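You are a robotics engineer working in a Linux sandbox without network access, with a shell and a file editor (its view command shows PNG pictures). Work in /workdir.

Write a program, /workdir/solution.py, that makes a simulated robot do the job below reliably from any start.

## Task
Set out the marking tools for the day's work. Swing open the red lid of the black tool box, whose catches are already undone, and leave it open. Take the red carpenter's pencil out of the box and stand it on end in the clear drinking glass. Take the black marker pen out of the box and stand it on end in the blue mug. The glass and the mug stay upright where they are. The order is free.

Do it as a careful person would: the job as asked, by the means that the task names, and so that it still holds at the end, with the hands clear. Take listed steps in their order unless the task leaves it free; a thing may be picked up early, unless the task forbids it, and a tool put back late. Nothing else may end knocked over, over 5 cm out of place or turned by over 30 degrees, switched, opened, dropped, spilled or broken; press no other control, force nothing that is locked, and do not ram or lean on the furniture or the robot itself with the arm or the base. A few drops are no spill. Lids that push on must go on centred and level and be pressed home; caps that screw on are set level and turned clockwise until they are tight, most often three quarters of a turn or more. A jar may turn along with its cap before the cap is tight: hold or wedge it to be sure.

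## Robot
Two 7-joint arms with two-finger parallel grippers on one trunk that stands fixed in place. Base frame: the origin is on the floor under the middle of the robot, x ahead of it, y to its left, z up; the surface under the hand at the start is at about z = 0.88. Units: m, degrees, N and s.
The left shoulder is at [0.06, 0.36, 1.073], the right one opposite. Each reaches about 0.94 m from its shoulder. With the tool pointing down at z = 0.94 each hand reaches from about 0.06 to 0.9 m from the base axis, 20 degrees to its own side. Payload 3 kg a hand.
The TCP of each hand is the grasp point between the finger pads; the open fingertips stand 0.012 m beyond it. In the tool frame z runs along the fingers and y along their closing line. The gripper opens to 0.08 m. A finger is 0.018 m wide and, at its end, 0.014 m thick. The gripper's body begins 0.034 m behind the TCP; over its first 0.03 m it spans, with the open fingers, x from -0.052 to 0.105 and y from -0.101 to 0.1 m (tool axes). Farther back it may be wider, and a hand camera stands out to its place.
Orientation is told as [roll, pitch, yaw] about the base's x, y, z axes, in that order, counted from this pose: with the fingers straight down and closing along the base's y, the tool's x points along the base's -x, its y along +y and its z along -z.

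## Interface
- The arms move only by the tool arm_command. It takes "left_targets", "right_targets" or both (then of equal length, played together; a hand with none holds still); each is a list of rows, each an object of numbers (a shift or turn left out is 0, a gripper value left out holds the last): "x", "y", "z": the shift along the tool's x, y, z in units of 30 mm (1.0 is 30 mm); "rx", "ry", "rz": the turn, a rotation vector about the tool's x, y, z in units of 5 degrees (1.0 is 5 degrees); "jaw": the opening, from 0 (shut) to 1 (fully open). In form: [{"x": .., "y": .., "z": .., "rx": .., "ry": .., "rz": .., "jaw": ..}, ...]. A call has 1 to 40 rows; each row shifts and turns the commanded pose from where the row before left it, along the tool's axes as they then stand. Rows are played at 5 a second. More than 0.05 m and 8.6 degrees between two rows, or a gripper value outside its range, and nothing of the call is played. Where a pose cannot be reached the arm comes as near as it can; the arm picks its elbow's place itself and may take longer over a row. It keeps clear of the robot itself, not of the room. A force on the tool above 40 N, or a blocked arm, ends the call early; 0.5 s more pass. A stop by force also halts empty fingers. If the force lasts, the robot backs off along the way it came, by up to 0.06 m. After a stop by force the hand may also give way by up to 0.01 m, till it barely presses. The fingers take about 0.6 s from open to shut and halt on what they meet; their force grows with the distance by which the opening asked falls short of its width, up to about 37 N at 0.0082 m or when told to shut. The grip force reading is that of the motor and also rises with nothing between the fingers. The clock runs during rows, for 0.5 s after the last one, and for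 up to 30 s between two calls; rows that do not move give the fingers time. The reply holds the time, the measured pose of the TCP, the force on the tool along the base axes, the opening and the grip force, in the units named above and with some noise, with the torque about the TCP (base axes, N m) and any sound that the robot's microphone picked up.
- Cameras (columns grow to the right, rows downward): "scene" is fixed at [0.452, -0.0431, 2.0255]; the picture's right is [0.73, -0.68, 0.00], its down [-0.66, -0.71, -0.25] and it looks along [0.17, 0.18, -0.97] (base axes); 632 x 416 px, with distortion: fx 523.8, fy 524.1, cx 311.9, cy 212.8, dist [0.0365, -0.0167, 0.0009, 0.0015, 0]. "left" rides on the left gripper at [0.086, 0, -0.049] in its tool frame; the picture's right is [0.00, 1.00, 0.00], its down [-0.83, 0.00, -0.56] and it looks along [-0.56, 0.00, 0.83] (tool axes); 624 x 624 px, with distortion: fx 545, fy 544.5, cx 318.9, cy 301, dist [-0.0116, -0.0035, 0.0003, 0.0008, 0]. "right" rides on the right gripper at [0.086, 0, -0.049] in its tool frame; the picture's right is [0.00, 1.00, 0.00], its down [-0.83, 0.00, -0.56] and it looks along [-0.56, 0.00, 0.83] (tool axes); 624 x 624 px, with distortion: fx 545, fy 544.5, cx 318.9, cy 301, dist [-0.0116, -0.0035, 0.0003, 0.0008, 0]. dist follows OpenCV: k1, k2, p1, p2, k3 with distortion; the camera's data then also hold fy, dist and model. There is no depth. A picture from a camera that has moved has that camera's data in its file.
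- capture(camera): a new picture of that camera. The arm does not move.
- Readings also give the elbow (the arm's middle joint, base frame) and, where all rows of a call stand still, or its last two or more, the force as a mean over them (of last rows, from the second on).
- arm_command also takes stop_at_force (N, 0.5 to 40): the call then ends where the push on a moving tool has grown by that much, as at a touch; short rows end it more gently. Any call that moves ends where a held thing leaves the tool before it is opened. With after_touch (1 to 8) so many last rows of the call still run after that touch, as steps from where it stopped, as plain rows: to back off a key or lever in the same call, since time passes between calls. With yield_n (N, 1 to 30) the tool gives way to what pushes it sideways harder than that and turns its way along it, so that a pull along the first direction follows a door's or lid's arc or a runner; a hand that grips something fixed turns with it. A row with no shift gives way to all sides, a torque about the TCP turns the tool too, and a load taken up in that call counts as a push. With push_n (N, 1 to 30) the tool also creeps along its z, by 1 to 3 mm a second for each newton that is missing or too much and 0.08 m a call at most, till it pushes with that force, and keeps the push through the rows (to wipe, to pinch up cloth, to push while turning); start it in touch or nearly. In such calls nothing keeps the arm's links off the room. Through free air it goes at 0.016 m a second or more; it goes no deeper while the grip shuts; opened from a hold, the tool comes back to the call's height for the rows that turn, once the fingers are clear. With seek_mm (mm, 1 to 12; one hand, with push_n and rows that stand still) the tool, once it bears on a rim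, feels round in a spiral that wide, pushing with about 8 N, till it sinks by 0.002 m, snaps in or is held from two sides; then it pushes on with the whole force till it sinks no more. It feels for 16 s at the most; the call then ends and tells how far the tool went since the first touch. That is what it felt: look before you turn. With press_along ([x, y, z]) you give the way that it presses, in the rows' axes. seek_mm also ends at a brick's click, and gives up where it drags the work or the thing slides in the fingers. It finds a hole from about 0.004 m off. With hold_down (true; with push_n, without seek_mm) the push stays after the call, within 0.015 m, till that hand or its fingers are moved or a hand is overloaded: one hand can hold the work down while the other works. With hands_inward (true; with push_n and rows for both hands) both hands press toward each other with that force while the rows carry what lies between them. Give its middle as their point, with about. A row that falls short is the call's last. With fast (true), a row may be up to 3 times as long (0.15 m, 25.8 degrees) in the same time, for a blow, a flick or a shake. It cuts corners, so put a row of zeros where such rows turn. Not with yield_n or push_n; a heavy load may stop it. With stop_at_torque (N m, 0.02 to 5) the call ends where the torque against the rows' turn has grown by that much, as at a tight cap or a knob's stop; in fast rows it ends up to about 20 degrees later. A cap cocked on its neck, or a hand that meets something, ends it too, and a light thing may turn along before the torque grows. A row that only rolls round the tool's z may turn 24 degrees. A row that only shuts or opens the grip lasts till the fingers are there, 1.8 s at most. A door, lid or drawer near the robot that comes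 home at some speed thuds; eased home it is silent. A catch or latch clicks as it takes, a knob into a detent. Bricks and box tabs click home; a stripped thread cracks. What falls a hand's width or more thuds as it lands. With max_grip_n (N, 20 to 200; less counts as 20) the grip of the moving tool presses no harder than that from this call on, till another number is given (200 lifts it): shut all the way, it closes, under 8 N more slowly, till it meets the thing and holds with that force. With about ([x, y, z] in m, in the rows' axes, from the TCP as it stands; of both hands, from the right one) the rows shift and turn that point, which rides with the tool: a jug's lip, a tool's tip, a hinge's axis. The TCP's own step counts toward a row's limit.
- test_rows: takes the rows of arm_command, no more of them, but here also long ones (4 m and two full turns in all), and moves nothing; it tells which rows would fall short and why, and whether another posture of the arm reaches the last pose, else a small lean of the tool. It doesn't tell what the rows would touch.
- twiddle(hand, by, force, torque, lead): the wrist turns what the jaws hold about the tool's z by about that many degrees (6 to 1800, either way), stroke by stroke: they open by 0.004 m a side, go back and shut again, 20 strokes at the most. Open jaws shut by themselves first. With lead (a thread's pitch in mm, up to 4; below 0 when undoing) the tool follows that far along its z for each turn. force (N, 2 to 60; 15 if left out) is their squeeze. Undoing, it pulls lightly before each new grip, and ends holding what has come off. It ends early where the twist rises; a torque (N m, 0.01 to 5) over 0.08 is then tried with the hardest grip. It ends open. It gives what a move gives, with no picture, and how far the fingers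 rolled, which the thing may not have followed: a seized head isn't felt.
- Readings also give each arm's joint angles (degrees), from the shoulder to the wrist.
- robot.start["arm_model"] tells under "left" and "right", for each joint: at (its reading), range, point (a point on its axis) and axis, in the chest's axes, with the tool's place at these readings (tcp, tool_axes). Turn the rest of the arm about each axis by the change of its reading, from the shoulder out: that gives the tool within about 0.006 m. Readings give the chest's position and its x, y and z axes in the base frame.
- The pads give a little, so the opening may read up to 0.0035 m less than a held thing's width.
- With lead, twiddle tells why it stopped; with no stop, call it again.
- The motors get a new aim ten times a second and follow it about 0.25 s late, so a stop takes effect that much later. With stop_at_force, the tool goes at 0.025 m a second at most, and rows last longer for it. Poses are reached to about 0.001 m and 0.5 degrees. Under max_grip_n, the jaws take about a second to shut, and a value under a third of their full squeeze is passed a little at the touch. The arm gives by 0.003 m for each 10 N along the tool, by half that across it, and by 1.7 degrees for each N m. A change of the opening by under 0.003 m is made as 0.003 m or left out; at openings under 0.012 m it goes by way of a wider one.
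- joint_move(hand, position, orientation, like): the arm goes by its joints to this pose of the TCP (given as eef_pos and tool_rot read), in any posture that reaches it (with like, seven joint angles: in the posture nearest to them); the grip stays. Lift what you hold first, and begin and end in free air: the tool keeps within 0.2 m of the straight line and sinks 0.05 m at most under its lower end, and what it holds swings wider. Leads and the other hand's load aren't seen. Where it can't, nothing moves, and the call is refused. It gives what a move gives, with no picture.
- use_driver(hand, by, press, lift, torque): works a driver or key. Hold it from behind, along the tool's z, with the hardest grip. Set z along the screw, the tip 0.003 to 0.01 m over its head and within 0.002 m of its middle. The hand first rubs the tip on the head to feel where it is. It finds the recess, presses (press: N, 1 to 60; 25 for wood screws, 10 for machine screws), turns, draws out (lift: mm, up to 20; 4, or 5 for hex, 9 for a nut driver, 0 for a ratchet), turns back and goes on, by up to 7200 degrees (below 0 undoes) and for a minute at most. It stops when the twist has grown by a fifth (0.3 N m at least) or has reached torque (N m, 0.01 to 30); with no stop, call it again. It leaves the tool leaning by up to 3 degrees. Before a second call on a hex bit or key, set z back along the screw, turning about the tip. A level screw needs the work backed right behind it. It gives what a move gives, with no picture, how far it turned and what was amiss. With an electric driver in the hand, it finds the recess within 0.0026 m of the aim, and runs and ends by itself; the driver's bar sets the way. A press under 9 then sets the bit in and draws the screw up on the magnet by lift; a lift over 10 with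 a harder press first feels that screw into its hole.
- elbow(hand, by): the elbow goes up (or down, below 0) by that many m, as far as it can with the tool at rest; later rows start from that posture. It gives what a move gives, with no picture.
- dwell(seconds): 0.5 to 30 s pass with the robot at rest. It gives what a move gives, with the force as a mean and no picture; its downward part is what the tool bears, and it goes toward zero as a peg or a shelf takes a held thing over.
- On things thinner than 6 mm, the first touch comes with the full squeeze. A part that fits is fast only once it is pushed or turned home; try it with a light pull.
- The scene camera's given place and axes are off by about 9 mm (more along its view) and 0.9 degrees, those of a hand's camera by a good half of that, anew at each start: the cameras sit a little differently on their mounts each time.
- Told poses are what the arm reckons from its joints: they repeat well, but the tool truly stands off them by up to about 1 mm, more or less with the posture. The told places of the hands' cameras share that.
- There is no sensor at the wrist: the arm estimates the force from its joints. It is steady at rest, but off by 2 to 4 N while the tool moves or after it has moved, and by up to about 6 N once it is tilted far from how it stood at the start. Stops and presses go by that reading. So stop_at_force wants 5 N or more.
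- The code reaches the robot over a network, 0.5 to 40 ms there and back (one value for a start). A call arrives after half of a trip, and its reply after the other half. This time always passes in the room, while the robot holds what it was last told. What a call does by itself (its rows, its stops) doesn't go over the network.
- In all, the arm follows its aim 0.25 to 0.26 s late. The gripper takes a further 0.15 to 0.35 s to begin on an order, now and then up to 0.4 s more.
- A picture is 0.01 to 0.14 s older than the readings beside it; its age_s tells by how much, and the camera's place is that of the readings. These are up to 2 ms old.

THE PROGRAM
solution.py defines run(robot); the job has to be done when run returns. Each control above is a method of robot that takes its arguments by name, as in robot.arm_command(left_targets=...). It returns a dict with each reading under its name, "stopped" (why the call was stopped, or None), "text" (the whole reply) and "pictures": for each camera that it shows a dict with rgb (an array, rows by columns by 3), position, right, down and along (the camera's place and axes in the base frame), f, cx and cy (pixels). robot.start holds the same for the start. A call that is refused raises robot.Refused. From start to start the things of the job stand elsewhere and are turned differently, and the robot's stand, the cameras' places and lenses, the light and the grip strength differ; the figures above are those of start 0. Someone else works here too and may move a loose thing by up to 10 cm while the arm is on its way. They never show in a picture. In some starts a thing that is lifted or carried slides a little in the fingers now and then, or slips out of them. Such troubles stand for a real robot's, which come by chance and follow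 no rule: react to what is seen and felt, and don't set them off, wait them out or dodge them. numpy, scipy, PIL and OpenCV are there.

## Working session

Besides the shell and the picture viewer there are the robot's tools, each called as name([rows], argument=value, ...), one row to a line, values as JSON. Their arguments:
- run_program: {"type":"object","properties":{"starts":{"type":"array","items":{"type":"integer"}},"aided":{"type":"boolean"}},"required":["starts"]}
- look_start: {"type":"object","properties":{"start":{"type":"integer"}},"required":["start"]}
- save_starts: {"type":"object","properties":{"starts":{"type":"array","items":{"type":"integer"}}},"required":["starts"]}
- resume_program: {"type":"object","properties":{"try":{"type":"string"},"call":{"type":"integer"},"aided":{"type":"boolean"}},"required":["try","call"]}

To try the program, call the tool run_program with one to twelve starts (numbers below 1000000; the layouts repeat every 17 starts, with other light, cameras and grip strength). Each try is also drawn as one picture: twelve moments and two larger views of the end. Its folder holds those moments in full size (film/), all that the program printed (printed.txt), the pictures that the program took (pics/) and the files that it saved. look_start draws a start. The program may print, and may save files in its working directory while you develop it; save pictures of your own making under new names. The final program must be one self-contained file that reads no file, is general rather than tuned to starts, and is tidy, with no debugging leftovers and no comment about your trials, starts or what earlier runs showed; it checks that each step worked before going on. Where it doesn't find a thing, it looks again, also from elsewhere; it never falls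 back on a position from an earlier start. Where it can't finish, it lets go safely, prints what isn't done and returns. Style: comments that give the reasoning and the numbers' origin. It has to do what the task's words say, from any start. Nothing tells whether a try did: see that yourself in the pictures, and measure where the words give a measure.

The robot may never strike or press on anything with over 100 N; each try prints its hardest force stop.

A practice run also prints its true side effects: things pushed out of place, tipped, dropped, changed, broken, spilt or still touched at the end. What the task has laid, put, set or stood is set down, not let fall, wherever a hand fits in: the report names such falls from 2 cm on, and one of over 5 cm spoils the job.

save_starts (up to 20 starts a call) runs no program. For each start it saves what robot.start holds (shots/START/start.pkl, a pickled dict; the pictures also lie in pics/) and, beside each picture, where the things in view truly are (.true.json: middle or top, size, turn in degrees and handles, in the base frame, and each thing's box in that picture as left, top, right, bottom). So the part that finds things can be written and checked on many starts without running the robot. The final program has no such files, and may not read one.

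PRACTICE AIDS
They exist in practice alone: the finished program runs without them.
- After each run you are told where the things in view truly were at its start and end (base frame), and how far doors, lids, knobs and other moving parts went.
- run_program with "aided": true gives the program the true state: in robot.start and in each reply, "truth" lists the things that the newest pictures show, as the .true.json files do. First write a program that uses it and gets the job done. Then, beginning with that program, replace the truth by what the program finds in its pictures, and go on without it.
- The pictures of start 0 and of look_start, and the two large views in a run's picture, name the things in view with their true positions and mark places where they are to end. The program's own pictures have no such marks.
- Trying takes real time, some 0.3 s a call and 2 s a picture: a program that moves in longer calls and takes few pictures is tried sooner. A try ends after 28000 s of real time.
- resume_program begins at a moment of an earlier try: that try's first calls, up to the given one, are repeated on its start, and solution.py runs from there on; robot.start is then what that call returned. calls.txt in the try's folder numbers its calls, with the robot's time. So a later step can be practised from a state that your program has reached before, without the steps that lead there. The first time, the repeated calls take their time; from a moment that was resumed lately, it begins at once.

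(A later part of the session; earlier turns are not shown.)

run_program(starts=[55,50,46], aided=true)

```text
start 55: the program ran to its end; ended at 323 s after 335 calls; force stops 0; side effects: none; picture: runs/019_start55/film.png
truly, at the start (base frame, m): tool box lid middle [0.777, 0.05, 1.044], turned to -0.0 degrees (shut 0.0, open 105.0); tumbler middle [0.634, 0.505, 0.926], turned -56.0 degrees; mug middle [0.755, -0.366, 0.927], turned -97.0 degrees
truly, at the end (base frame, m): tool box lid middle [0.953, 0.049, 1.099], turned to 105.0 degrees (shut 0.0, open 105.0); carpenter pencil middle [0.636, 0.531, 0.965], turned -91.0 degrees; tumbler middle [0.634, 0.505, 0.926], turned -56.0 degrees; marker pen middle [0.758, -0.349, 0.947], turned -105.0 degrees; mug middle [0.755, -0.366, 0.927], turned -97.0 degrees; left tool box catch middle [0.654, 0.163, 0.96], turned to 100.0 degrees (shut 0.0, open 100.0)
truly, parts that move: tool box lid turns from 0 (shut) to 105 (open) degrees: -0 at the start, -0 to 105 on the way, 105 at the end; left tool box catch turns from 0 (shut) to 100 (open) degrees: 100 at the start, 100 to 100 on the way, 100 at the end; right tool box catch turns from 0 (shut) to 100 (open) degrees: 100 at the start, 100 to 100 on the way, 100 at the end; dowel slides from 0 (shut) to 14 (open) mm: 0 at the start, 0 to 0 on the way, 0 at the end; bench drill chuck turns from 0 (shut) to 360 (open) degrees: -0 at the start, -0 to -0 on the way, -0 at the end; bench drill direction switch slides from -4 (shut) to 4 (open) mm: 4 at the start, 4 to 4 on the way, 4 at the end; bench drill trigger slides from 0 (shut) to 7 (open) mm: -0 at the start, -0 to -0 on the way, -0 at the end; first old screw head turns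 from 0 (shut) to 360 (open) degrees: 0 at the start, 0 to 0 on the way, 0 at the end
the fingers came up without the marker
the right hand finds no place with room enough
The lid is open and both pens stand in their cups.

start 50: the program ran to its end; ended at 396 s after 221 calls; force stops 0; side effects: none; picture: runs/019_start50/film.png
truly, at the start (base frame, m): tool box lid middle [0.727, -0.05, 1.044], turned to -0.0 degrees (shut 0.0, open 105.0); tumbler middle [0.602, 0.401, 0.926], turned 109.0 degrees; mug middle [0.553, -0.378, 0.927], turned 136.0 degrees; left tool box catch middle [0.602, 0.062, 0.96], turned to 100.0 degrees (shut 0.0, open 100.0)
truly, at the end (base frame, m): tool box lid middle [0.902, -0.052, 1.099], turned to 105.0 degrees (shut 0.0, open 105.0); carpenter pencil middle [0.6, 0.427, 0.965], turned -87.0 degrees; tumbler middle [0.602, 0.401, 0.926], turned 109.0 degrees; marker pen middle [0.568, -0.392, 0.947], turned 0.0 degrees; mug middle [0.553, -0.378, 0.927], turned 137.0 degrees; right tool box catch middle [0.602, -0.164, 0.96], turned to 100.0 degrees (shut 0.0, open 100.0)
truly, parts that move: tool box lid turns from 0 (shut) to 105 (open) degrees: -0 at the start, -0 to 105 on the way, 105 at the end; left tool box catch turns from 0 (shut) to 100 (open) degrees: 100 at the start, 100 to 100 on the way, 100 at the end; right tool box catch turns from 0 (shut) to 100 (open) degrees: 100 at the start, 100 to 100 on the way, 100 at the end; bench drill chuck turns from 0 (shut) to 360 (open) degrees: -0 at the start, -0 to -0 on the way, -0 at the end; first old screw head turns from 0 (shut) to 360 (open) degrees: 0 at the start, 0 to 0 on the way, 0 at the end; bench drill trigger slides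 from 0 (shut) to 7 (open) mm: -0 at the start, -0 to -0 on the way, -0 at the end; dowel slides from 0 (shut) to 14 (open) mm: 0 at the start, 0 to 0 on the way, 0 at the end; cam lock turns from 0 (shut) to 180 (open) degrees: 0 at the start, 0 to 0 on the way, 0 at the end
the fingers came up without the marker
the left arm fell short of its pose
the left hand finds no place with room enough
The lid is open and both pens stand in their cups.

start 46: the program ran to its end; ended at 281 s after 275 calls; force stops 0; side effects: none; picture: runs/019_start46/film.png
truly, at the start (base frame, m): tool box lid middle [0.777, 0.1, 1.044], turned to -0.0 degrees (shut 0.0, open 105.0); tumbler middle [0.698, 0.493, 0.926], turned 114.0 degrees; mug middle [0.681, -0.292, 0.927], turned -91.0 degrees; left tool box catch middle [0.652, 0.212, 0.96], turned to 100.0 degrees (shut 0.0, open 100.0)
truly, at the end (base frame, m): tool box lid middle [0.952, 0.104, 1.099], turned to 105.0 degrees (shut 0.0, open 105.0); carpenter pencil middle [0.692, 0.518, 0.965], turned -82.0 degrees; tumbler middle [0.698, 0.493, 0.926], turned 114.0 degrees; marker pen middle [0.681, -0.277, 0.947], turned 45.0 degrees; mug middle [0.681, -0.292, 0.927], turned -91.0 degrees; left tool box catch middle [0.652, 0.216, 0.96], turned to 100.0 degrees (shut 0.0, open 100.0)
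truly, parts that move: tool box lid turns from 0 (shut) to 105 (open) degrees: -0 at the start, -0 to 105 on the way, 105 at the end; left tool box catch turns from 0 (shut) to 100 (open) degrees: 100 at the start, 100 to 100 on the way, 100 at the end; right tool box catch turns from 0 (shut) to 100 (open) degrees: 100 at the start, 100 to 100 on the way, 100 at the end; dowel slides from 0 (shut) to 14 (open) mm: 0 at the start, 0 to 0 on the way, 0 at the end; cam lock turns from 0 (shut) to 180 (open) degrees: 0 at the start, 0 to 0 on the way, 0 at the end; bench drill chuck turns from 0 (shut) to 360 (open) degrees: -0 at the start, -0 to -0 on the way, -0 at the end; bench drill trigger slides from 0 (shut) to 7 (open) mm: -0 at the start, -0 to -0 on the way, -0 at the end; first old screw head turns from 0 (shut) to 360 (open) degrees: 0 at the start, 0 to 0 on the way, 0 at the end
the right hand finds no place with room enough
The lid is open and both pens stand in their cups.
```

```bash
cd /workdir; ls; wc -l src/*; cd dev; ls
```

```text
dev
pics
runs
shots
solution.py
src
start0
view
  186 src/p1_model.py
  233 src/p2_vision.py
  146 src/p3_arm.py
  463 src/p4_job.py
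 1028 total
bars.py
base.py
build.sh
cal.pkl
data.py
devcal.pkl
devcal.py
drop.py
e1.py
e2.py
e3.py
e4.py
e5.py
e6.py
e7.py
fing.pkl
kin.py
lean.py
lib.py
mont.py
rep.py
shift.pkl
show.py
src_v1
stand.pkl
sub.py
swap.py
t1.py
t10.py
t11.py
t12.py
t13.py
t14.py
t15.py
t16.py
t17.py
t18.py
t19.py
t2.py
t20.py
t21.py
t22.py
t23.py
t24.py
t25.py
t26.py
t27.py
t28.py
t29.py
t3.py
t4.py
t5.py
t6.py
t7.py
t8.py
t9.py
v1.py
vis.py
wrap.py
```

```bash
cd /workdir; cat src/p1_model.py src/p2_vision.py
```

```text
"""Opens the tool box, stands the marker in the mug and the pencil in the glass.

The gripper's body fits into the box only upright, so there it can only take a pen across its length. The cups
are so deep that a pen reaches their floor only when held by its very end. So one hand lifts the pen out and
offers it, and the hand on the cup's side takes it by the end and sets it down.

Units are m, degrees and N. Places are in the base frame unless a comment says otherwise.
"""
import itertools
from collections import namedtuple

import cv2
import numpy as np
from scipy.optimize import minimize
from scipy.spatial.transform import Rotation

Pose = namedtuple('Pose', 'p R')
Pen = namedtuple('Pen', 'name colour length width height point')    # point: bare wood beyond the painted length
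Cup = namedtuple('Cup', 'name colour radius floor rim reach')
Bar = namedtuple('Bar', 'centre heading')                   # where a pen lies
Block = namedtuple('Block', 'top heading half rounding')    # an obstacle that stands on the bench
Grasp = namedtuple('Grasp', 'pen pose heading opening tail on_top')     # tail: the pen's length behind the TCP

X, Y, UP = np.eye(3)

# The things' sizes are measured on the things themselves; where they stand is always found in the pictures.
BENCH = 0.88
MARKER = Pen('marker', 'dark', 0.12, 0.012, 0.012, 0.0)
PENCIL = Pen('pencil', 'red', 0.15, 0.014, 0.008, 0.018)
MUG = Cup('mug', 'blue', 0.038, BENCH + 0.008, BENCH + 0.095, 0.078)    # its reach takes in the handle
GLASS = Cup('glass', 'dark', 0.0385, BENCH + 0.013, BENCH + 0.092, 0.04)

# The box, in its own frame (see Box). The keepers are the two tabs on the lid's front that the catches hook over.
BOX_HALF = np.array([0.104, 0.2])
BOX_WALL, BOX_FLOOR, BOX_RIM, BOX_CORNER = 0.005, 0.004, 0.123, 0.014
HINGE = np.array([0.106, 0.0, 0.124])
LID_HEIGHT, LID_FILLET, LID_OPEN = 0.046, 0.008, 105.0
KEEPER, KEEPER_WIDTH = np.array([-0.115, 0.112, 0.129]), 0.032

# From the robot's description, but for the dark pads' outline, which is measured on the fingers.
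SHOULDER = np.array([0.06, 0.36])
JAW_SPAN, FINGER_HALF, FINGER_THICK, FINGERTIP, PALM = 0.08, 0.009, 0.014, 0.012, 0.034
PAD_EDGE, PAD_TIP = 0.0083, 0.0095

# The force reading is off by up to 4 N in motion: a touch lies just above that, a collision well above.
TOUCH, GUARD = 6, 12

# A pen held by its end reaches this far behind the TCP: past the whole pad, with its point short of the palm.
OVERLAP = 0.011
# For that, the offered end has to stand clear of the giver's body, which reaches 0.052 to that side.
TAIL = 0.055
# What is carried passes the box's rim with a few centimetres to spare.
CLEAR = BENCH + BOX_RIM + 0.035
# How far out to its side an arm looks down on the bench; each view takes in 0.3 to either side.
LOOKOUTS = (0.36, 0.12, 0.58)
# One round does one thing about a pen (roll it free, lay it right, stand it); a bad place takes up to five.
ROUNDS = 12


class Failed(Exception):
    """A step didn't work; the message says what was seen or felt."""


# ---------------------------------------------------------------- geometry

def about(axis, degrees):
    return Rotation.from_rotvec(np.multiply(axis, degrees), degrees=True).as_matrix()


def level(heading):
    """The level unit vector with this heading."""
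    return np.array([np.cos(np.radians(heading)), np.sin(np.radians(heading)), 0.0])


def tool(pitch, heading=0.0):
    """Tool axes with the camera toward `heading` and the fingers `pitch` below level on that side."""
    return about(UP, heading) @ about(Y, pitch - 90) @ np.diag([1.0, -1.0, -1.0])


def pointing(along):
    """Tool axes with the fingers along a direction across the bench, and the camera toward the robot."""
    return np.column_stack([-X, np.cross(along, -X), along])


def unit(vectors):
    return vectors / np.linalg.norm(vectors, axis=-1, keepdims=True)


def at_height(point, z):
    return np.array([point[0], point[1], z])


def span(half, step):
    n = round(half / step)
    return np.arange(-n, n + 1) * step


def grid(centre, a, b, half_a, half_b, step):
    return centre + span(half_a, step)[:, None, None] * a + span(half_b, step)[None, :, None] * b


def cuboid(xs, ys, zs, step):
    """Points that fill a cuboid, at most a step apart."""
    return np.array(list(itertools.product(*[np.linspace(a, b, int((b - a) / step) + 2) for a, b in (xs, ys, zs)])))


def room(points, blocks):
    """How far a set of points (the last axis but one) keeps from the blocks, sideways and below their tops."""
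    least = np.ones(points.shape[:-2])
    for block in blocks:
        q = (points - block.top) @ about(UP, block.heading)
        gaps = np.linalg.norm(np.maximum(np.abs(q[..., :2]) - block.half, 0), axis=-1) - block.rounding
        least = np.minimum(least, np.where(q[..., 2] < 0, gaps, 1).min(-1))
    return least


def pen_block(pen, bar):
    return Block(bar.centre + pen.height / 2 * UP, bar.heading, (pen.length / 2 + pen.point, pen.width / 2), 0)


def finger(opening, side):
    """The corners of a finger in tool axes. It is cranked outward by its own thickness toward the palm."""
    tip = cuboid((-FINGER_HALF, FINGER_HALF), (0, FINGER_THICK), (-0.008, FINGERTIP), 1)
    root = cuboid((-0.011, 0.011), (0, 2 * FINGER_THICK), (-PALM, -0.02), 1)
    return (np.vstack([tip, root]) + opening / 2 * Y) * [1, side, 1]


def tip_depth(R):
    """How far the fingers reach below the TCP."""
    return -(finger(0, 1) @ R.T)[:, 2].min()


# The gripper's wide, flat body, and across it the narrow mount with the camera, in tool axes.
HAND_BODY = np.vstack([cuboid((-0.032, 0.032), (-0.101, 0.101), (-0.125, -PALM), 0.025),
                       cuboid((-0.052, 0.105), (-0.03, 0.03), (-0.08, -PALM), 0.025)])


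class Box:
    """The tool box's place. Its frame lies on the bench under its middle, x from the catches to the hinge."""

    def __init__(self, x, y, yaw):
        self.place = np.array([x, y, yaw])
        self.origin, self.yaw, self.axes = np.array([x, y, BENCH]), yaw, about(UP, yaw)

    def world(self, points):
        return np.asarray(points) @ self.axes.T + self.origin

    def local(self, points):
        return (points - self.origin) @ self.axes

    def covers(self, points, margin=0.0):
        """Whether points lie within the box's plan, grown by a margin."""
        q = self.local(points)
        return (np.abs(q[..., 0]) < BOX_HALF[0] + margin) & (np.abs(q[..., 1]) < BOX_HALF[1] + margin)

    def on_lid(self, points, angle):
        """Where points of the shut lid are once it has swung by this angle."""
        return self.world((np.asarray(points) - HINGE) @ about(Y, angle).T + HINGE)

    def walls(self):
        """The obstacles for a hand inside: four blocks, each as big as the box, round its hollow."""
        dx, dy = 2 * BOX_HALF - BOX_WALL
        return [Block(self.world([x, y, BOX_RIM + 0.005]), self.yaw, BOX_HALF, 0)
                for x, y in ((dx, 0), (-dx, 0), (0, dy), (0, -dy))]

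    def outside(self):
        """The obstacles for a hand outside: the body, the open lid behind it and the undone catches in front."""
        parts = [([0, 0, BOX_RIM + 0.005], BOX_HALF), ([0.155, 0, 0.34], (0.055, BOX_HALF[1]))]
        parts += [([-0.131, side * KEEPER[1], 0.1], (0.027, 0.02)) for side in (1, -1)]
        return [Block(self.world(top), self.yaw, half, 0) for top, half in parts]


def box_outline(inset, height):
    """Points round the box's plan, whose corners are rounded."""
    rays = np.array([level(a)[:2] for a in np.arange(7.5, 360, 15)])
    plan = np.sign(rays) * (BOX_HALF - BOX_CORNER) + rays * (BOX_CORNER - inset)
    return np.column_stack([plan, np.full(len(plan), height)])


# The open box's dark patch begins 2 mm inside its shiny rim, and takes in the 7 mm gap at the hinge.
BODY_SHAPE = np.vstack([box_outline(0.002, 0), box_outline(0.002, BOX_RIM), box_outline(0.002, BOX_RIM) + 0.007 * X])
LID_SHAPE = np.vstack([box_outline(0, HINGE[2])] + [
    box_outline(LID_FILLET * (1 - np.cos(a)), HINGE[2] + LID_HEIGHT - LID_FILLET * (1 - np.sin(a)))
    for a in np.radians([0, 30, 60, 90])])


# ---------------------------------------------------------------- seeing

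class View:
    """A picture, read at points of the room. `shift` corrects the camera's place, `gains` its colour cast."""

    def __init__(self, picture, shift=0.0, gains=1.0):
        self.picture = picture
        self.origin = picture['position'] + shift
        self.axes = np.column_stack([picture[k] for k in ('right', 'down', 'along')])
        r, g, b = cv2.split(cv2.GaussianBlur((picture['rgb'] * gains).astype(np.float32), (0, 0), 0.7))
        self.layers = {
            'red': np.clip(np.minimum(r - g, r - 2 * g + b) / (r + 20) / 0.4, 0, 1),
            'blue': np.clip((b - r) / (b + 20), -0.1, 1),
            'dark': -np.log(np.maximum(r, b) + 10),
            'white': np.log(b + 10)}

    def hide(self, points):
        """Marks what lies behind these points' hull as unseen."""
        hull = cv2.convexHull(self.pixels(points).astype(np.int32))
        for layer in self.layers.values():
            cv2.fillConvexPoly(layer, hull, np.nan)

    def pixels(self, points):
        p = self.picture
        q = (points - self.origin) @ self.axes
        depth = np.maximum(q[..., 2], 1e-3)
        x, y = q[..., 0] / depth, q[..., 1] / depth
        k1, k2, p1, p2, k3 = p.get('dist', np.zeros(5))
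        s = np.minimum(x * x + y * y, 1.0)
        k = 1 + s * (k1 + s * (k2 + s * k3))
        u = p['cx'] + p['f'] * (x * k + 2 * p1 * x * y + p2 * (s + 2 * x * x))
        v = p['cy'] + p.get('fy', p['f']) * (y * k + 2 * p2 * x * y + p1 * (s + 2 * y * y))
        return np.stack([u, v], -1).astype(np.float32)

    def read(self, colour, points):
        return sample(self.layers[colour], self.pixels(points))


def sample(layer, pixels):
    """The layer's values at these pixels; NaN stands for unseen."""
    rows = pixels.reshape(len(pixels), -1, 2).astype(np.float32)
    return cv2.remap(layer, rows, None, cv2.INTER_LINEAR, borderValue=np.nan).reshape(pixels.shape[:-1])


def best(scores):
    at = np.unravel_index(np.argmax(scores), scores.shape)
    return float(scores[at]), at


def camera_shift(picture, pose):
    """How far a hand camera sits from its told place (tool axes), and how well that fits."""
    view, step = View(picture), 0.0001
    tip = pose.p + pose.R @ [FINGER_HALF, 0, PAD_TIP]
    points = grid(tip, -pose.R[:, 2], pose.R[:, 1], 0.028, 0.03, step)
    edges = np.nan_to_num(np.gradient(cv2.GaussianBlur(view.read('white', points), (0, 0), 1.5), axis=1))
    back, aside = np.meshgrid(np.arange(-40, 101) * step, np.abs(np.arange(-110, 111)) * step, indexing='ij')
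    fits = []
    for scale in np.arange(0.8, 1.25, 0.003):
        white = np.clip(back / step + 0.5, 0, 1) * np.clip((aside - PAD_EDGE * scale) / step + 0.5, 0, 1)
        pattern = np.gradient(cv2.GaussianBlur(white.astype(np.float32), (0, 0), 2.5), axis=1)
        score, (i, j) = best(cv2.matchTemplate(edges, pattern, cv2.TM_CCORR_NORMED))
        fits.append((score, tip - (points[i + 40, j + 110] - view.origin) / scale))
    score, origin = max(fits, key=lambda fit: fit[0])
    return pose.R.T @ (origin - view.origin), score


def colour_gains(picture, pose, shift):
    """The gains for red, green and blue that show the shut fingers' dark pads as the plain grey that they are."""
    pads = pose.p + grid(np.array([FINGER_HALF, 0, 0.004]), Y, UP, 0.005, 0.003, 0.0005) @ pose.R.T
    pixels = View(picture, pose.R @ shift).pixels(pads)
    grey = np.array([np.nanmean(sample(layer, pixels)) for layer in cv2.split(picture['rgb'].astype(np.float32))])
    return grey[1] / grey


def outline_contrast(view, layer, points, gap):
    """Inside less outside of the layer, `gap` pixels to either side, all round the points' outline."""
    hull = cv2.convexHull(view.pixels(points))[:, 0].astype(float)
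    sides = np.roll(hull, -1, axis=0) - hull
    lengths = np.hypot(*sides.T)
    ends = np.cumsum(lengths)
    way = np.linspace(0, ends[-1], 1000, endpoint=False)
    k = np.searchsorted(ends, way, 'right')
    along = sides[k] / lengths[k, None]
    on, out = hull[k] + along * (way - ends[k] + lengths[k])[:, None], along[:, ::-1] * [1, -1]
    return np.clip(sample(layer, on - gap * out) - sample(layer, on + gap * out), -1, 1)


def fit_box(view, box, colour, shape, reach):
    """The box, within reach of its old place, whose shape best fits the colour's edge; and the share that fits.

    A search on a grid finds the edge, then the fit is refined on ever less blurred pictures.
    """
    layer, units = view.layers[colour], np.array([0.001, 0.001, 0.3])   # 0.3 degrees move a corner by 1 mm
    seen = np.isfinite(layer).astype(np.float32)
    starts = grid(np.zeros(3), X, Y, reach / units[0], reach / units[1], 6).reshape(-1, 3)
    for blur in (12, 4, 1.2):
        soft = cv2.GaussianBlur(np.nan_to_num(layer), (0, 0), blur) / (cv2.GaussianBlur(seen, (0, 0), blur) + 1e-6)
        soft[seen == 0] = np.nan

        def misfit(step):
            """The faint pull toward the old place settles what the view leaves open."""
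            contrast = outline_contrast(view, soft, Box(*box.place + step * units).world(shape), blur)
            return 1e-3 * np.sum((step / blur) ** 2) - np.nansum(contrast) / max(np.isfinite(contrast).sum(), 50)

        simplex = min(starts, key=misfit) + np.vstack([np.zeros(3), np.eye(3) * blur])
        step = minimize(misfit, simplex[0], method='Nelder-Mead',
                        options={'initial_simplex': simplex, 'xatol': 0.05, 'fatol': 1e-3}).x
        box, starts = Box(*box.place + step * units), [np.zeros(3)]
    contrast = outline_contrast(view, layer, box.world(shape), 4)
    return box, np.sum(contrast > 0.3) / max(np.isfinite(contrast).sum(), 50)


def find_lid(view):
    """The box under the place that best holds a lid-sized patch of red, and the share of red there."""
    step, fits = 0.005, []
    size = tuple(round(2 * half / step) for half in BOX_HALF[::-1])
    for yaw in range(-40, 41, 5):
        points = grid(np.array([0.7, 0, BENCH + HINGE[2] + LID_HEIGHT]), level(yaw), level(yaw + 90), 0.45, 0.7, step)
        score, at = best(cv2.blur(np.nan_to_num(view.read('red', points)), size))
        fits.append((score, Box(*points[at][:2], yaw)))
    score, box = max(fits, key=lambda fit: fit[0])
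    return box, score


def shows_open_lid(view, box):
    """Whether the lid's red shows where it stands when open, and not where it lies when shut."""
    sheet = grid(HINGE * UP, X, Y, 0.08, 0.17, 0.01)
    shut, swung = (np.nanmean(view.read('red', box.on_lid(sheet, angle))) for angle in (0, LID_OPEN))
    return shut < 0.25 and swung > 0.5


def ring_scores(view, cup, centres):
    """How much of the cup's rim shows round each of these points, from -1 to 1."""
    total = 0
    for angle in range(0, 360, 10):
        inside, on, outside = (view.read(cup.colour, centres + (cup.radius + d) * level(angle))
                               for d in (-0.004, 0, 0.004))
        if cup is MUG:
            ridge = (on - inside) / 0.1
        else:
            ridge = (on - np.maximum(inside, outside)) / 0.3
        total = total + np.clip(np.nan_to_num(ridge), -1, 1)
    return total / 36


def find_ring(view, cup, near, half):
    """The middle of the cup's rim within `half` of a point, and its score."""
    middle = np.array([near[0], near[1], cup.rim])
    for reach, step in ((half, 0.002), (0.003, 0.0005)):
        centres = grid(middle, X, Y, reach, reach, step)
        score, at = best(cv2.GaussianBlur(ring_scores(view, cup, centres), (0, 0), 0.001 / step))
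        middle = centres[at]
    return middle, float(ring_scores(view, cup, middle[None])[0])


def bar_scores(image, pen, step, in_box):
    """How well a pen that lies along the image's first axis shows round each point, 1 at best.

    It has an edge on either side that runs for its length and no farther. On the bench it has to stand out from
    all that lies within a finger's thickness, which rules out the stripes on other tools. In the box the marker
    is hardly darker than the floor; there it mostly counts that the edges are crisp, which no shadow's are.
    """
    def beside(values, side, distances):
        return [np.roll(values, side * round((pen.width / 2 + d) / step), 1) for d in distances]

    image = cv2.GaussianBlur(image, (1, round(0.008 / step) | 1), 0.002 / step)
    detail = np.abs(image - cv2.GaussianBlur(image, (round(0.006 / step) | 1, 1), 0.0012 / step))
    sides, away = [], round((pen.length / 2 + 0.012) / step)
    for side in (1, -1):
        flank = np.maximum.reduce(beside(image, side, (-0.002, -0.001, 0)))
        if in_box:
            ground = np.minimum.reduce(beside(image, side, (0.002, 0.004, 0.007)))
            crisp = np.maximum.reduce(beside(detail, side, (-0.002, -0.001, 0, 0.001)))
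            edge = 0.3 * np.clip((flank - ground) / 0.3, -0.5, 1) + 0.7 * np.tanh(crisp / 0.02 - 0.2)
        else:
            ground = np.fmax.reduce(beside(image, side, (0.004, 0.008, 0.012)))
            edge = np.clip((flank - ground) / 0.5, -0.5, 1)
        body, beyond = (cv2.blur(np.nan_to_num(edge), (1, round(length / step) | 1)) for length in (pen.length, 0.02))
        sides.append(body - np.clip(np.maximum(np.roll(beyond, away, 0), np.roll(beyond, -away, 0)), 0, 1))
    return (np.minimum(*sides) + np.mean(sides, axis=0)) / 2


def find_bar(view, pen, box, in_box, near, reach):
    """The pen lying on the box's floor, or else on the bench, within reach of a point, and its score."""
    def search(centre, headings, reach, step):
        fits = []
        for heading in headings:
            along, across = level(heading), level(heading + 90)
            points = grid(centre, along, across, reach + pen.length / 2 + 0.025, reach + 0.02, step)
            # The bench is seen past the box, the floor through its opening; the walls' glossy feet are left out.
            rays = points - view.origin
            at_rim = view.origin + rays * (BENCH + BOX_RIM - view.origin[2]) / rays[0, 0, 2]
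            in_sight = box.covers(at_rim, -0.008) & box.covers(points, -0.016) if in_box else ~box.covers(at_rim, 0.008)
            pixels = view.pixels(points)
            image = np.where(in_sight, sample(view.layers[pen.colour], pixels), np.float32('nan'))
            scores = bar_scores(image, pen, step, in_box)
            if pen is MARKER:   # the pencil's edges aren't to pass for the marker's
                red = np.nan_to_num(sample(view.layers['red'], pixels))
                scores -= 2 * cv2.blur(red, (1, round(pen.length / step)))
            possible = np.linalg.norm(points - centre, axis=-1) < reach
            for end in (-0.5, 0.5):
                possible &= box.covers(points + end * pen.length * along, -BOX_WALL) == in_box
            score, at = best(np.where(possible, cv2.GaussianBlur(scores, (0, 0), 0.001 / step), -1))
            fits.append([*points[at], heading, score])
        return np.array(fits)

    middle = at_height(near, BENCH + BOX_FLOOR * in_box + pen.height / 2)
    rough = max(search(middle, np.arange(-90, 90, 3.0), reach, 0.001), key=lambda fit: fit[4])
    fits = search(rough[:3], rough[3] + span(8, 0.5), 0.01, 0.0005)
    # The score is flat round its peak, so the pen lies in the middle of the fits that are nearly the best.
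    score = fits[:, 4].max()
    mean = np.average(fits, axis=0, weights=np.exp((fits[:, 4] - score) / 0.04))
    return Bar(mean[:3], mean[3]), score


def standing_score(view, pen, cup, centre):
    """How well the pen shows in the cup, at best over every way that it can stand or lean there."""
    spots = grid(centre, X, Y, 0.032, 0.032, 0.004).reshape(-1, 3)
    spots = spots[np.linalg.norm(spots - centre, axis=1) < cup.radius - 0.005]
    feet = spots[::2, None, None] - (cup.rim - cup.floor) * UP
    axes = unit(spots[None, :, None] - feet)
    points = (feet + axes * np.linspace(0.3, 1, 12)[:, None] * pen.length).reshape(-1, 12, 3)
    axes, rays = axes.reshape(-1, 1, 3), unit(points - view.origin)
    across = np.cross(axes, rays)
    inside, outside = ([view.read(pen.colour, points + side * distance * unit(across)) for side in (1, -1)]
                       for distance in (0.0025, pen.width / 2 + 0.005))
    ridge = np.clip(np.nan_to_num(np.minimum(*inside) - np.maximum(*outside)) / 0.7, -1, 1)
    at_rim = points + rays * ((cup.rim - points[..., 2]) / rays[..., 2])[..., None]
    in_sight = (points[..., 2] > cup.rim) | (np.linalg.norm(at_rim - centre, axis=-1) < cup.radius)
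    weights = in_sight * np.linalg.norm(across, axis=-1)
    return float(np.max((ridge * weights).sum(1) / np.maximum(weights.sum(1), 6)))
```

```bash
cd /workdir; cat src/p3_arm.py
```

```text
# ---------------------------------------------------------------- moving

class Arm:
    """One arm with its gripper and camera. `readings` is the newest reply, shared by both arms."""

    def __init__(self, robot, name, readings):
        self.robot, self.name, self.readings = robot, name, readings
        self.side = 1 if name == 'left' else -1
        self.camera_shift, self.gains = np.zeros(3), np.ones(3)
        self.opening = JAW_SPAN
        self.grasp = None   # how it took the pen that it holds across its length

    @property
    def pose(self):
        turn = Rotation.from_euler('xyz', self.readings[f'{self.name}_tool_rot'], degrees=True).as_matrix()
        return Pose(np.array(self.readings[f'{self.name}_eef_pos']), turn @ tool(90, 180))

    @property
    def width(self):
        return self.readings[f'{self.name}_width']

    def shifted(self, way):
        return Pose(self.pose.p + way, self.pose.R)

    def from_shoulder(self, point):
        """The level distance and the heading from the shoulder to a point."""
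        x, y = point[:2] - SHOULDER * [1, self.side]
        return np.hypot(x, y), np.degrees(np.arctan2(y, x))

    def lean_and_heading(self, R):
        """Tool axes as a lean from straight down (a rotation vector) and the camera's heading.

        The wrist can't turn all the way round: its gap lies where the camera points to the other arm's side.
        Headings are counted from there, so that a turn between two of them goes round the open way.
        """
        axis = np.cross(-UP, R[:, 2])
        lean = axis / (np.linalg.norm(axis) + 1e-12) * np.degrees(np.arccos(np.clip(-R[2, 2], -1, 1)))
        x = about(lean, -1) @ R[:, 0]
        heading = self.side * np.degrees(np.arctan2(x[1], x[0]))
        return np.append(lean, self.side * ((heading + 80) % 360 - 80))

    def rows(self, poses, step, turn=7):
        """Rows that go straight through the poses, by at most `step` m and `turn` degrees (8.6 are allowed)."""
        rows, here = [], self.pose
        for start, goal in zip([here, *poses], poses):
            first = self.lean_and_heading(start.R)
            way, swing = goal.p - start.p, self.lean_and_heading(goal.R) - first
            count = int(max(np.linalg.norm(way) / step, (np.linalg.norm(swing[:3]) + abs(swing[3])) / turn)) + 1
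            for share in np.arange(1, count + 1) / count:
                *lean, heading = first + share * swing
                there = Pose(start.p + share * way, about(lean, 1) @ tool(90, heading))
                shift = here.R.T @ (there.p - here.p) / 0.03    # rows count in units of 30 mm and 5 degrees
                twist = Rotation.from_matrix(here.R.T @ there.R).as_rotvec(degrees=True) / 5
                rows.append(dict(zip(('x', 'y', 'z', 'rx', 'ry', 'rz'), map(float, (*shift, *twist)))))
                here = there
        return rows

    def play(self, rows, **options):
        """Plays the rows, 40 to a call, and gives the reason if they were stopped."""
        for first in range(0, len(rows), 40):
            reply = self.robot.arm_command(**{f'{self.name}_targets': rows[first:first + 40]}, **options)
            self.readings.update(reply)
            if reply['stopped']:
                return reply['stopped']
        return None

    def reaches(self, *poses):
        reply = self.robot.test_rows(**{f'{self.name}_targets': self.rows(poses, 0.1, 30)})
        return 'every row is in reach' in reply['text']

    def go(self, *poses, step=0.03, **options):
        """Goes through the poses in straight lines, and fails unless it arrives."""
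        stopped = self.play(self.rows(poses, step), **options)
        if stopped:
            raise Failed(f'the {self.name} arm was {stopped}')
        off = Rotation.from_matrix(self.pose.R.T @ poses[-1].R).magnitude()
        if np.linalg.norm(self.pose.p - poses[-1].p) > 0.008 or np.degrees(off) > 4:
            raise Failed(f'the {self.name} arm fell short of its pose')

    def ease(self, *poses):
        """Goes slowly, for places where the hand might meet something."""
        self.go(*poses, step=0.01, stop_at_force=GUARD)

    def set_down(self, depth):
        """Sinks till it touches, lifts clear by a hair and tells whether it did touch."""
        touched = self.play(self.rows([self.shifted(-depth * UP)], 0.002), stop_at_force=TOUCH)
        self.go(self.shifted(0.001 * UP))
        return bool(touched)

    def travel(self, pose):
        """Goes to a high pose by the joints, into a posture with the elbow up and no joint near its end.

        Long straight moves would pass the shoulder's singular posture and could leave the upper arm wound up.
        """
        angles = Rotation.from_matrix(pose.R @ tool(90, 180).T).as_euler('xyz', degrees=True)
        wrist = self.side * self.lean_and_heading(pose.R)[3] - 170
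        try:
            reply = self.robot.joint_move(hand=self.name, position=pose.p.tolist(), orientation=angles.tolist(),
                                          like=[0, 0, 0, 110, 0, 50, float(wrist)])
        except self.robot.Refused as refusal:
            raise Failed(f"the {self.name} arm can't get there: {refusal}") from None
        self.readings.update(reply)
        if reply['stopped']:
            raise Failed(f"the {self.name} arm was {reply['stopped']}")

    def lookout(self, out=SHOULDER[1]):
        """A high pose from which the camera looks down on the bench, this far out to the arm's side."""
        return Pose(np.array([0.53, self.side * out, BENCH + 0.45]), tool(50))

    def park(self):
        """Rises as far as it can, up to where even a pen's foot clears the box, and goes to the lookout."""
        rise = CLEAR + PENCIL.length + PENCIL.point - self.pose.p[2]
        if rise > 0:
            self.play(self.rows([self.shifted(rise * UP)], 0.02))
        if np.linalg.norm(self.pose.p - self.lookout().p) > 0.005:
            self.travel(self.lookout())

    def grip(self, opening, force=200):
        self.opening, self.grasp = opening, None
        self.play([{'jaw': opening / JAW_SPAN}], max_grip_n=force)

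    def holds(self):
        """Whether the jaws are shut on something as thick as one pen: 8 to 14 mm, less up to 3.5 for the pads."""
        return self.opening == 0 and 0.004 < self.width < 0.016

    def look(self):
        picture = self.robot.capture(camera=self.name)['pictures'][self.name]
        p, R = self.pose
        view = View(picture, R @ self.camera_shift, self.gains)
        for side in (1, -1):
            view.hide(p + finger(self.width, side) @ R.T)
        return view

    def calibrate(self):
        """Measures the camera's place and colour cast on the fingers, against another background if need be."""
        self.grip(0)
        for out in LOOKOUTS:
            self.travel(self.lookout(out))
            picture = self.robot.capture(camera=self.name)['pictures'][self.name]
            shift, score = camera_shift(picture, self.pose)
            if score > 0.8:
                self.camera_shift, self.gains = shift, colour_gains(picture, self.pose, shift)
                break
        self.park()
```

```bash
cd /workdir; cat -n src/p4_job.py | sed -n 1,240p
```

```text
     1	# ---------------------------------------------------------------- planning
     2	
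     3	def jaw_options(pen, skew):
     4	    """Ways to set the open jaws on a pen that lies askew to them by this angle: (opening, offset, cost, on top).
     5	
     6	    The offset is how far the pen lies off the jaws' middle. Closing draws it in from there. A finger may also come
     7	    down on top of it; then closing only rolls it out of a tight place, for the next round.
     8	    """
     9	    cos, sin = level(skew)[:2]
    10	    for offset, play in itertools.product(span(0.056, 0.004), (0.012, 0.02, 0.03)):
    11	        opening = min(2 * (abs(offset) + play), JAW_SPAN)
    12	        # The nearer finger's inner and outer corners, measured across the pen from its axis.
    13	        inner = (opening / 2 - abs(offset)) * cos - FINGER_HALF * abs(sin)
    14	        outer = (opening / 2 + FINGER_THICK - abs(offset)) * cos + FINGER_HALF * abs(sin)
    15	        gap, overlap = inner - pen.width / 2, min(-inner, outer)
    16	        if gap > 0.002:
    17	            yield opening, offset, abs(offset) / 0.05 + opening + max(0.012 - gap, 0) / 0.01, False
    18	        elif overlap > 0.0035 - pen.width / 2 and play == 0.012:
    19	            yield opening, offset, 4.5 - min(overlap, 0.006) / 0.004, True
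    20	
    21	
    22	def grasp_options(pen, bar, fixed, others):
    23	    """The grasps on a lying pen that keep clear of the fixed blocks and the other pens, best first.
    24	
    25	    Best is a grip square across the pen, with a tail just long enough and room all round. In the cost, 1 weighs
    26	    as much as a round spent on laying the pen right.
    27	    """
    28	    options = []
    29	    # Pads 18 mm wide turn a pen straight without jamming from up to about 60 degrees. A slight pitch adds reach.
    30	    for flip, skew, pitch in itertools.product((0, 180), span(60, 10), (90, 80, 100)):
    31	        heading = bar.heading + flip + skew
    32	        slides = span(pen.length / 2 - FINGER_HALF / level(skew)[0] - 0.004, 0.004)     # past both pads' corners
    33	        tails = pen.length / 2 + slides
    34	        even = tool(pitch, heading)
    35	        on_axis = at_height(bar.centre, bar.centre[2] - pen.height / 2 + tip_depth(even))
    36	        load = (np.linspace(0, pen.length, 8) - tails[:, None])[..., None] * level(heading) - tip_depth(even) * UP
    37	        body_room = {}
    38	        for opening, offset, cost, on_top in jaw_options(pen, skew):
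    39	            # A finger on top of the pen may stand higher than the other one. That leans the body off the wall.
    40	            R = even @ about(X, -np.sign(offset) * np.degrees((pen.height - 0.003) / 0.1)) if on_top else even
    41	            places = (on_axis + slides[:, None] * level(bar.heading + flip) - offset * even[:, 1])[:, None]
    42	            if (offset, on_top) not in body_room:
    43	                body_room[offset, on_top] = room(places + HAND_BODY @ R.T, fixed)
    44	            walls = body_room[offset, on_top]
    45	            if not walls.any():
    46	                continue
    47	            half = opening / 2 + FINGER_THICK * (not on_top)
    48	            jaws = places + cuboid((-FINGER_HALF, FINGER_HALF), (-half, half), (FINGERTIP, FINGERTIP), 0.007) @ R.T
    49	            walls = np.minimum(walls, room(jaws if on_top else np.hstack([jaws, places + load]), fixed))
    50	            pens = room(jaws, others)
    51	            costs = (cost + abs(skew) / 60 + abs(90 - pitch) / 100 + np.abs(tails - TAIL - 0.005) / 0.1 + (tails < TAIL)
    52	                     + np.maximum(0.01 - walls, 0) / 0.01 + np.maximum(0.008 - pens, 0) / 0.005)
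    53	            for k in np.flatnonzero((walls > 0) & (pens > 0.002)):
    54	                options.append((costs[k], Grasp(pen, Pose(places[k, 0], R), heading, opening, tails[k], on_top)))
    55	    return [grasp for _, grasp in sorted(options, key=lambda option: option[0])]
    56	
    57	
    58	def held_pen(grasp):
    59	    """Points along the pen that was taken by this grasp, tail first, in tool axes. Either end may have the point."""
    60	    pen = grasp.pen
    61	    sag = pen.height / 2 - tip_depth(grasp.pose.R) - 0.001
    62	    distances = np.linspace(-pen.point, pen.length + pen.point, 12) - grasp.tail
    63	    return (np.outer(distances, level(grasp.heading)) + sag * UP) @ grasp.pose.R
    64	
    65	
    66	def laying_options(grasp, box, others):
    67	    """Places in the box to lay a held pen down, as grasps, best first.
    68	
    69	    The next grasp is easiest with the pen square across the box, near its middle and a hand's opening from the other.
    70	    """
    71	    load, options = held_pen(grasp), []
    72	    for flip, turn in itertools.product((0, 180), span(45, 15)):
    73	        heading = box.yaw + flip + turn
    74	        R = about(UP, heading - grasp.heading) @ grasp.pose.R
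    75	        places = box.world(grid((BOX_FLOOR + tip_depth(R)) * UP, X, Y, 0.06, 0.08, 0.004).reshape(-1, 1, 3))
    76	        walls = room(places + np.vstack([HAND_BODY, load]) @ R.T, box.walls())
    77	        pens = room(places + load @ R.T, others)
    78	        x, y, _ = box.local(places[:, 0] + R @ load.mean(0)).T
    79	        costs = (2 * np.abs(x) + np.abs(y) + (abs(turn) + flip / 18) / 1000
    80	                 - 5 * np.minimum(walls, 0.012) - 3 * np.minimum(pens, 0.045))
    81	        for k in np.flatnonzero((walls > 0.002) & (pens > 0.005)):
    82	            options.append((costs[k], grasp._replace(pose=Pose(places[k, 0], R), heading=heading)))
    83	    return [place for _, place in sorted(options, key=lambda option: option[0])] + [grasp]
    84	
    85	
    86	# ---------------------------------------------------------------- the job
    87	
    88	class Job:
    89	    def __init__(self, robot):
    90	        readings = dict(robot.start)
    91	        self.robot = robot
    92	        self.arms = {arm.side: arm for arm in (Arm(robot, name, readings) for name in ('left', 'right'))}
    93	        self.box = None
    94	        self.cups = {}      # the middle of each cup's rim, as last seen
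    95	        self.lying = {}     # the pens that lay under the hand at the last close look
    96	        self.misses = []    # where a pen lay, and the grasp that didn't get it
    97	
    98	    def get_ready(self):
    99	        for arm in self.arms.values():
   100	            arm.calibrate()
   101	        return True
   102	
   103	    def tidy_up(self):
   104	        """Parks both hands, the empty one first. A pen that is held across its length goes back into the box."""
   105	        for arm in sorted(self.arms.values(), key=Arm.holds):
   106	            try:
   107	                if arm.holds() and arm.grasp:
   108	                    self.lay_down(arm)
   109	            finally:
   110	                arm.park()
   111	        return True
   112	
   113	    def survey(self, first):
   114	        """Views of the bench from one lookout after another, beginning on this side."""
   115	        for out, side in itertools.product(LOOKOUTS, (first, -first)):
   116	            arm = self.arms[side]
   117	            arm.travel(arm.lookout(out))
   118	            view = arm.look()
   119	            arm.park()
   120	            yield view
   121	
   122	    def locate_cup(self, cup, first):
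   123	        for view in self.survey(first):
   124	            centre, score = find_ring(view, cup, view.origin, 0.32)
   125	            if score > 0.45:
   126	                self.cups[cup] = centre
   127	                return True
   128	        raise Failed(f'no upright {cup.name} is to be seen')
   129	
   130	    # ---- the lid
   131	
   132	    def locate_shut_box(self):
   133	        scene = View(self.robot.capture(camera='scene')['pictures']['scene'])
   134	        for view in itertools.chain([scene], self.survey(1)):
   135	            box, share = find_lid(view)
   136	            if share > 0.7:
   137	                self.box, _ = fit_box(view, box, 'red', LID_SHAPE, 0)
   138	                return
   139	        raise Failed('the shut lid is nowhere to be seen')
   140	
   141	    def keeper_pose(self, arm, angle, off=0.0):
   142	        """The hand that pinches the keeper by its sides, with the lid at this angle, or `off` in front of it.
   143	
   144	        The pinch is parallel to the hinge, so the keeper turns between the pads and the hand can stay nearly
   145	        level: steep enough at first to clear the catch, flat enough in the end to reach over the box.
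   146	        """
   147	        R = self.box.axes @ tool(22 - 12 * angle / LID_OPEN)
   148	        pad = R @ [-0.002, 0, 0.006]
   149	        return Pose(self.box.on_lid(KEEPER * [1, arm.side, 1] - off * X, angle) - pad, R)
   150	
   151	    def swing_lid(self):
   152	        """Opens the lid and gives the arm that did it."""
   153	        def merit(arm):
   154	            """First that no cup stands in front of this arm's keeper, then that the keeper is near."""
   155	            cups = [self.box.local(centre) - KEEPER * [1, arm.side, 1] for centre in self.cups.values()]
   156	            return min([np.hypot(max(x, 0), y) for x, y, _ in cups] + [0.15]), arm.side * self.box.origin[1]
   157	
   158	        self.locate_shut_box()
   159	        arm = max(self.arms.values(), key=merit)
   160	        arm.grip(KEEPER_WIDTH + 0.02)
   161	        arm.travel(Pose(self.box.world([-0.15, arm.side * 0.13, 0.3]), self.box.axes @ tool(45)))
   162	        # The scene camera's 0.9 degrees are 15 mm at its distance, so the lid's corner is sought within 50.
   163	        self.box, share = fit_box(arm.look(), self.box, 'red', LID_SHAPE, 0.05)
   164	        if share < 0.5:
   165	            raise Failed("the lid isn't where it was seen before")
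   166	        arm.ease(self.keeper_pose(arm, 0, 0.04))
   167	        # From here only the front edge shows, which tells how far it is and no more. It mirrors the bench, so
   168	        # less of it is red.
   169	        box, share = fit_box(arm.look(), self.box, 'red', LID_SHAPE, 0)
   170	        if share > 0.25:
   171	            self.box = Box(*self.box.world(self.box.local(box.origin) * X)[:2], self.box.yaw)
   172	        try:
   173	            arm.ease(self.keeper_pose(arm, 0, 0.015), self.keeper_pose(arm, 0))
   174	            arm.grip(0, force=20)   # the lightest grip, to let the keeper turn in it
   175	            # The lid stays up by its own weight, so the swing ends just short of the stop.
   176	            for angles in np.split(np.linspace(2.5, LID_OPEN - 1, 42), 3):
   177	                if abs(arm.width - KEEPER_WIDTH) > 0.005:
   178	                    raise Failed("the fingers don't hold the lid's keeper")
   179	                arm.go(*[self.keeper_pose(arm, angle) for angle in angles])
   180	        finally:
   181	            arm.grip(KEEPER_WIDTH + 0.02)
   182	            arm.go(arm.shifted(-0.07 * arm.pose.R[:, 2]))
   183	        return arm
   184	
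   185	    def look_into_box(self, arm):
   186	        """A view from high enough to show the box's whole rim, from which its place is taken anew."""
   187	        arm.travel(Pose(self.box.world([-0.085, 0, 0.41]), self.box.axes @ tool(50)))
   188	        view = arm.look()
   189	        box, share = fit_box(view, self.box, 'dark', BODY_SHAPE, 0.1)
   190	        if share > 0.6:
   191	            self.box = box
   192	        return view
   193	
   194	    def open_lid(self):
   195	        """Leaves the lid open; tells whether it is seen to be."""
   196	        if self.box is not None and shows_open_lid(self.look_into_box(self.arms[1]), self.box):
   197	            return True
   198	        self.tidy_up()
   199	        return shows_open_lid(self.look_into_box(self.swing_lid()), self.box)
   200	
   201	    # ---- picking up and laying down
   202	
   203	    def sightings(self, pen, giver):
   204	        """Places where the pen may lie: in the box, else wherever it shows from the lookouts."""
   205	        view = self.look_into_box(giver)
   206	        yield find_bar(view, pen, self.box, True, self.box.origin, 0.21)
   207	        giver.park()
   208	        for view, in_box in ((view, in_box) for view in self.survey(-giver.side) for in_box in (False, True)):
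   209	            yield find_bar(view, pen, self.box, in_box, view.origin + 0.06 * X, 0.3)
   210	
   211	    def look_at_pens(self, arm, near):
   212	        """Looks straight down on a place (the camera is tilted by 34 degrees) and notes the pens there."""
   213	        in_box = self.box.covers(near)
   214	        if in_box:
   215	            point, heading, height = self.box.world([0, self.box.local(near)[1], 0]), self.box.yaw, 0.2
   216	        else:
   217	            point, heading, height = near, arm.from_shoulder(near)[1], 0.35    # high above the other tools
   218	        p, R = at_height(point, BENCH + height) - 0.05 * level(heading), tool(56, heading)
   219	        arm.travel(Pose(at_height(p, BENCH + 0.35) - 0.04 * level(heading), R))
   220	        arm.go(Pose(p, R))
   221	        view = arm.look()
   222	        fits = {pen: find_bar(view, pen, self.box, in_box, near, 0.13) for pen in (MARKER, PENCIL)}
   223	        self.lying = {pen: bar for pen, (bar, score) in fits.items() if score > 0.5}
   224	
   225	    def other_pens(self, pen):
   226	        return [pen_block(other, bar) for other, bar in self.lying.items() if other is not pen]
   227	
   228	    def way_down(self, arm, pose):
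   229	        """The poses that bring the hand over a place, and those that bring it down to just above the pens there.
   230	
   231	        Into the box it sinks a little nearer the middle and only then moves over, so that an error in the box's
   232	        place can't land the gripper on the rim.
   233	        """
   234	        p, R = pose
   235	        entry = p
   236	        if self.box.covers(p):
   237	            body = self.box.local(p + np.vstack([HAND_BODY, *(held_pen(arm.grasp) if arm.grasp else [])]) @ R.T)
   238	            middle = (body.min(0) + body.max(0)) / 2
   239	            entry = p - self.box.axes @ np.clip(middle * [1, 1, 0], -0.01, 0.01)
   240	        return ([Pose(at_height(point, CLEAR), R) for point in (arm.pose.p, entry)],
```

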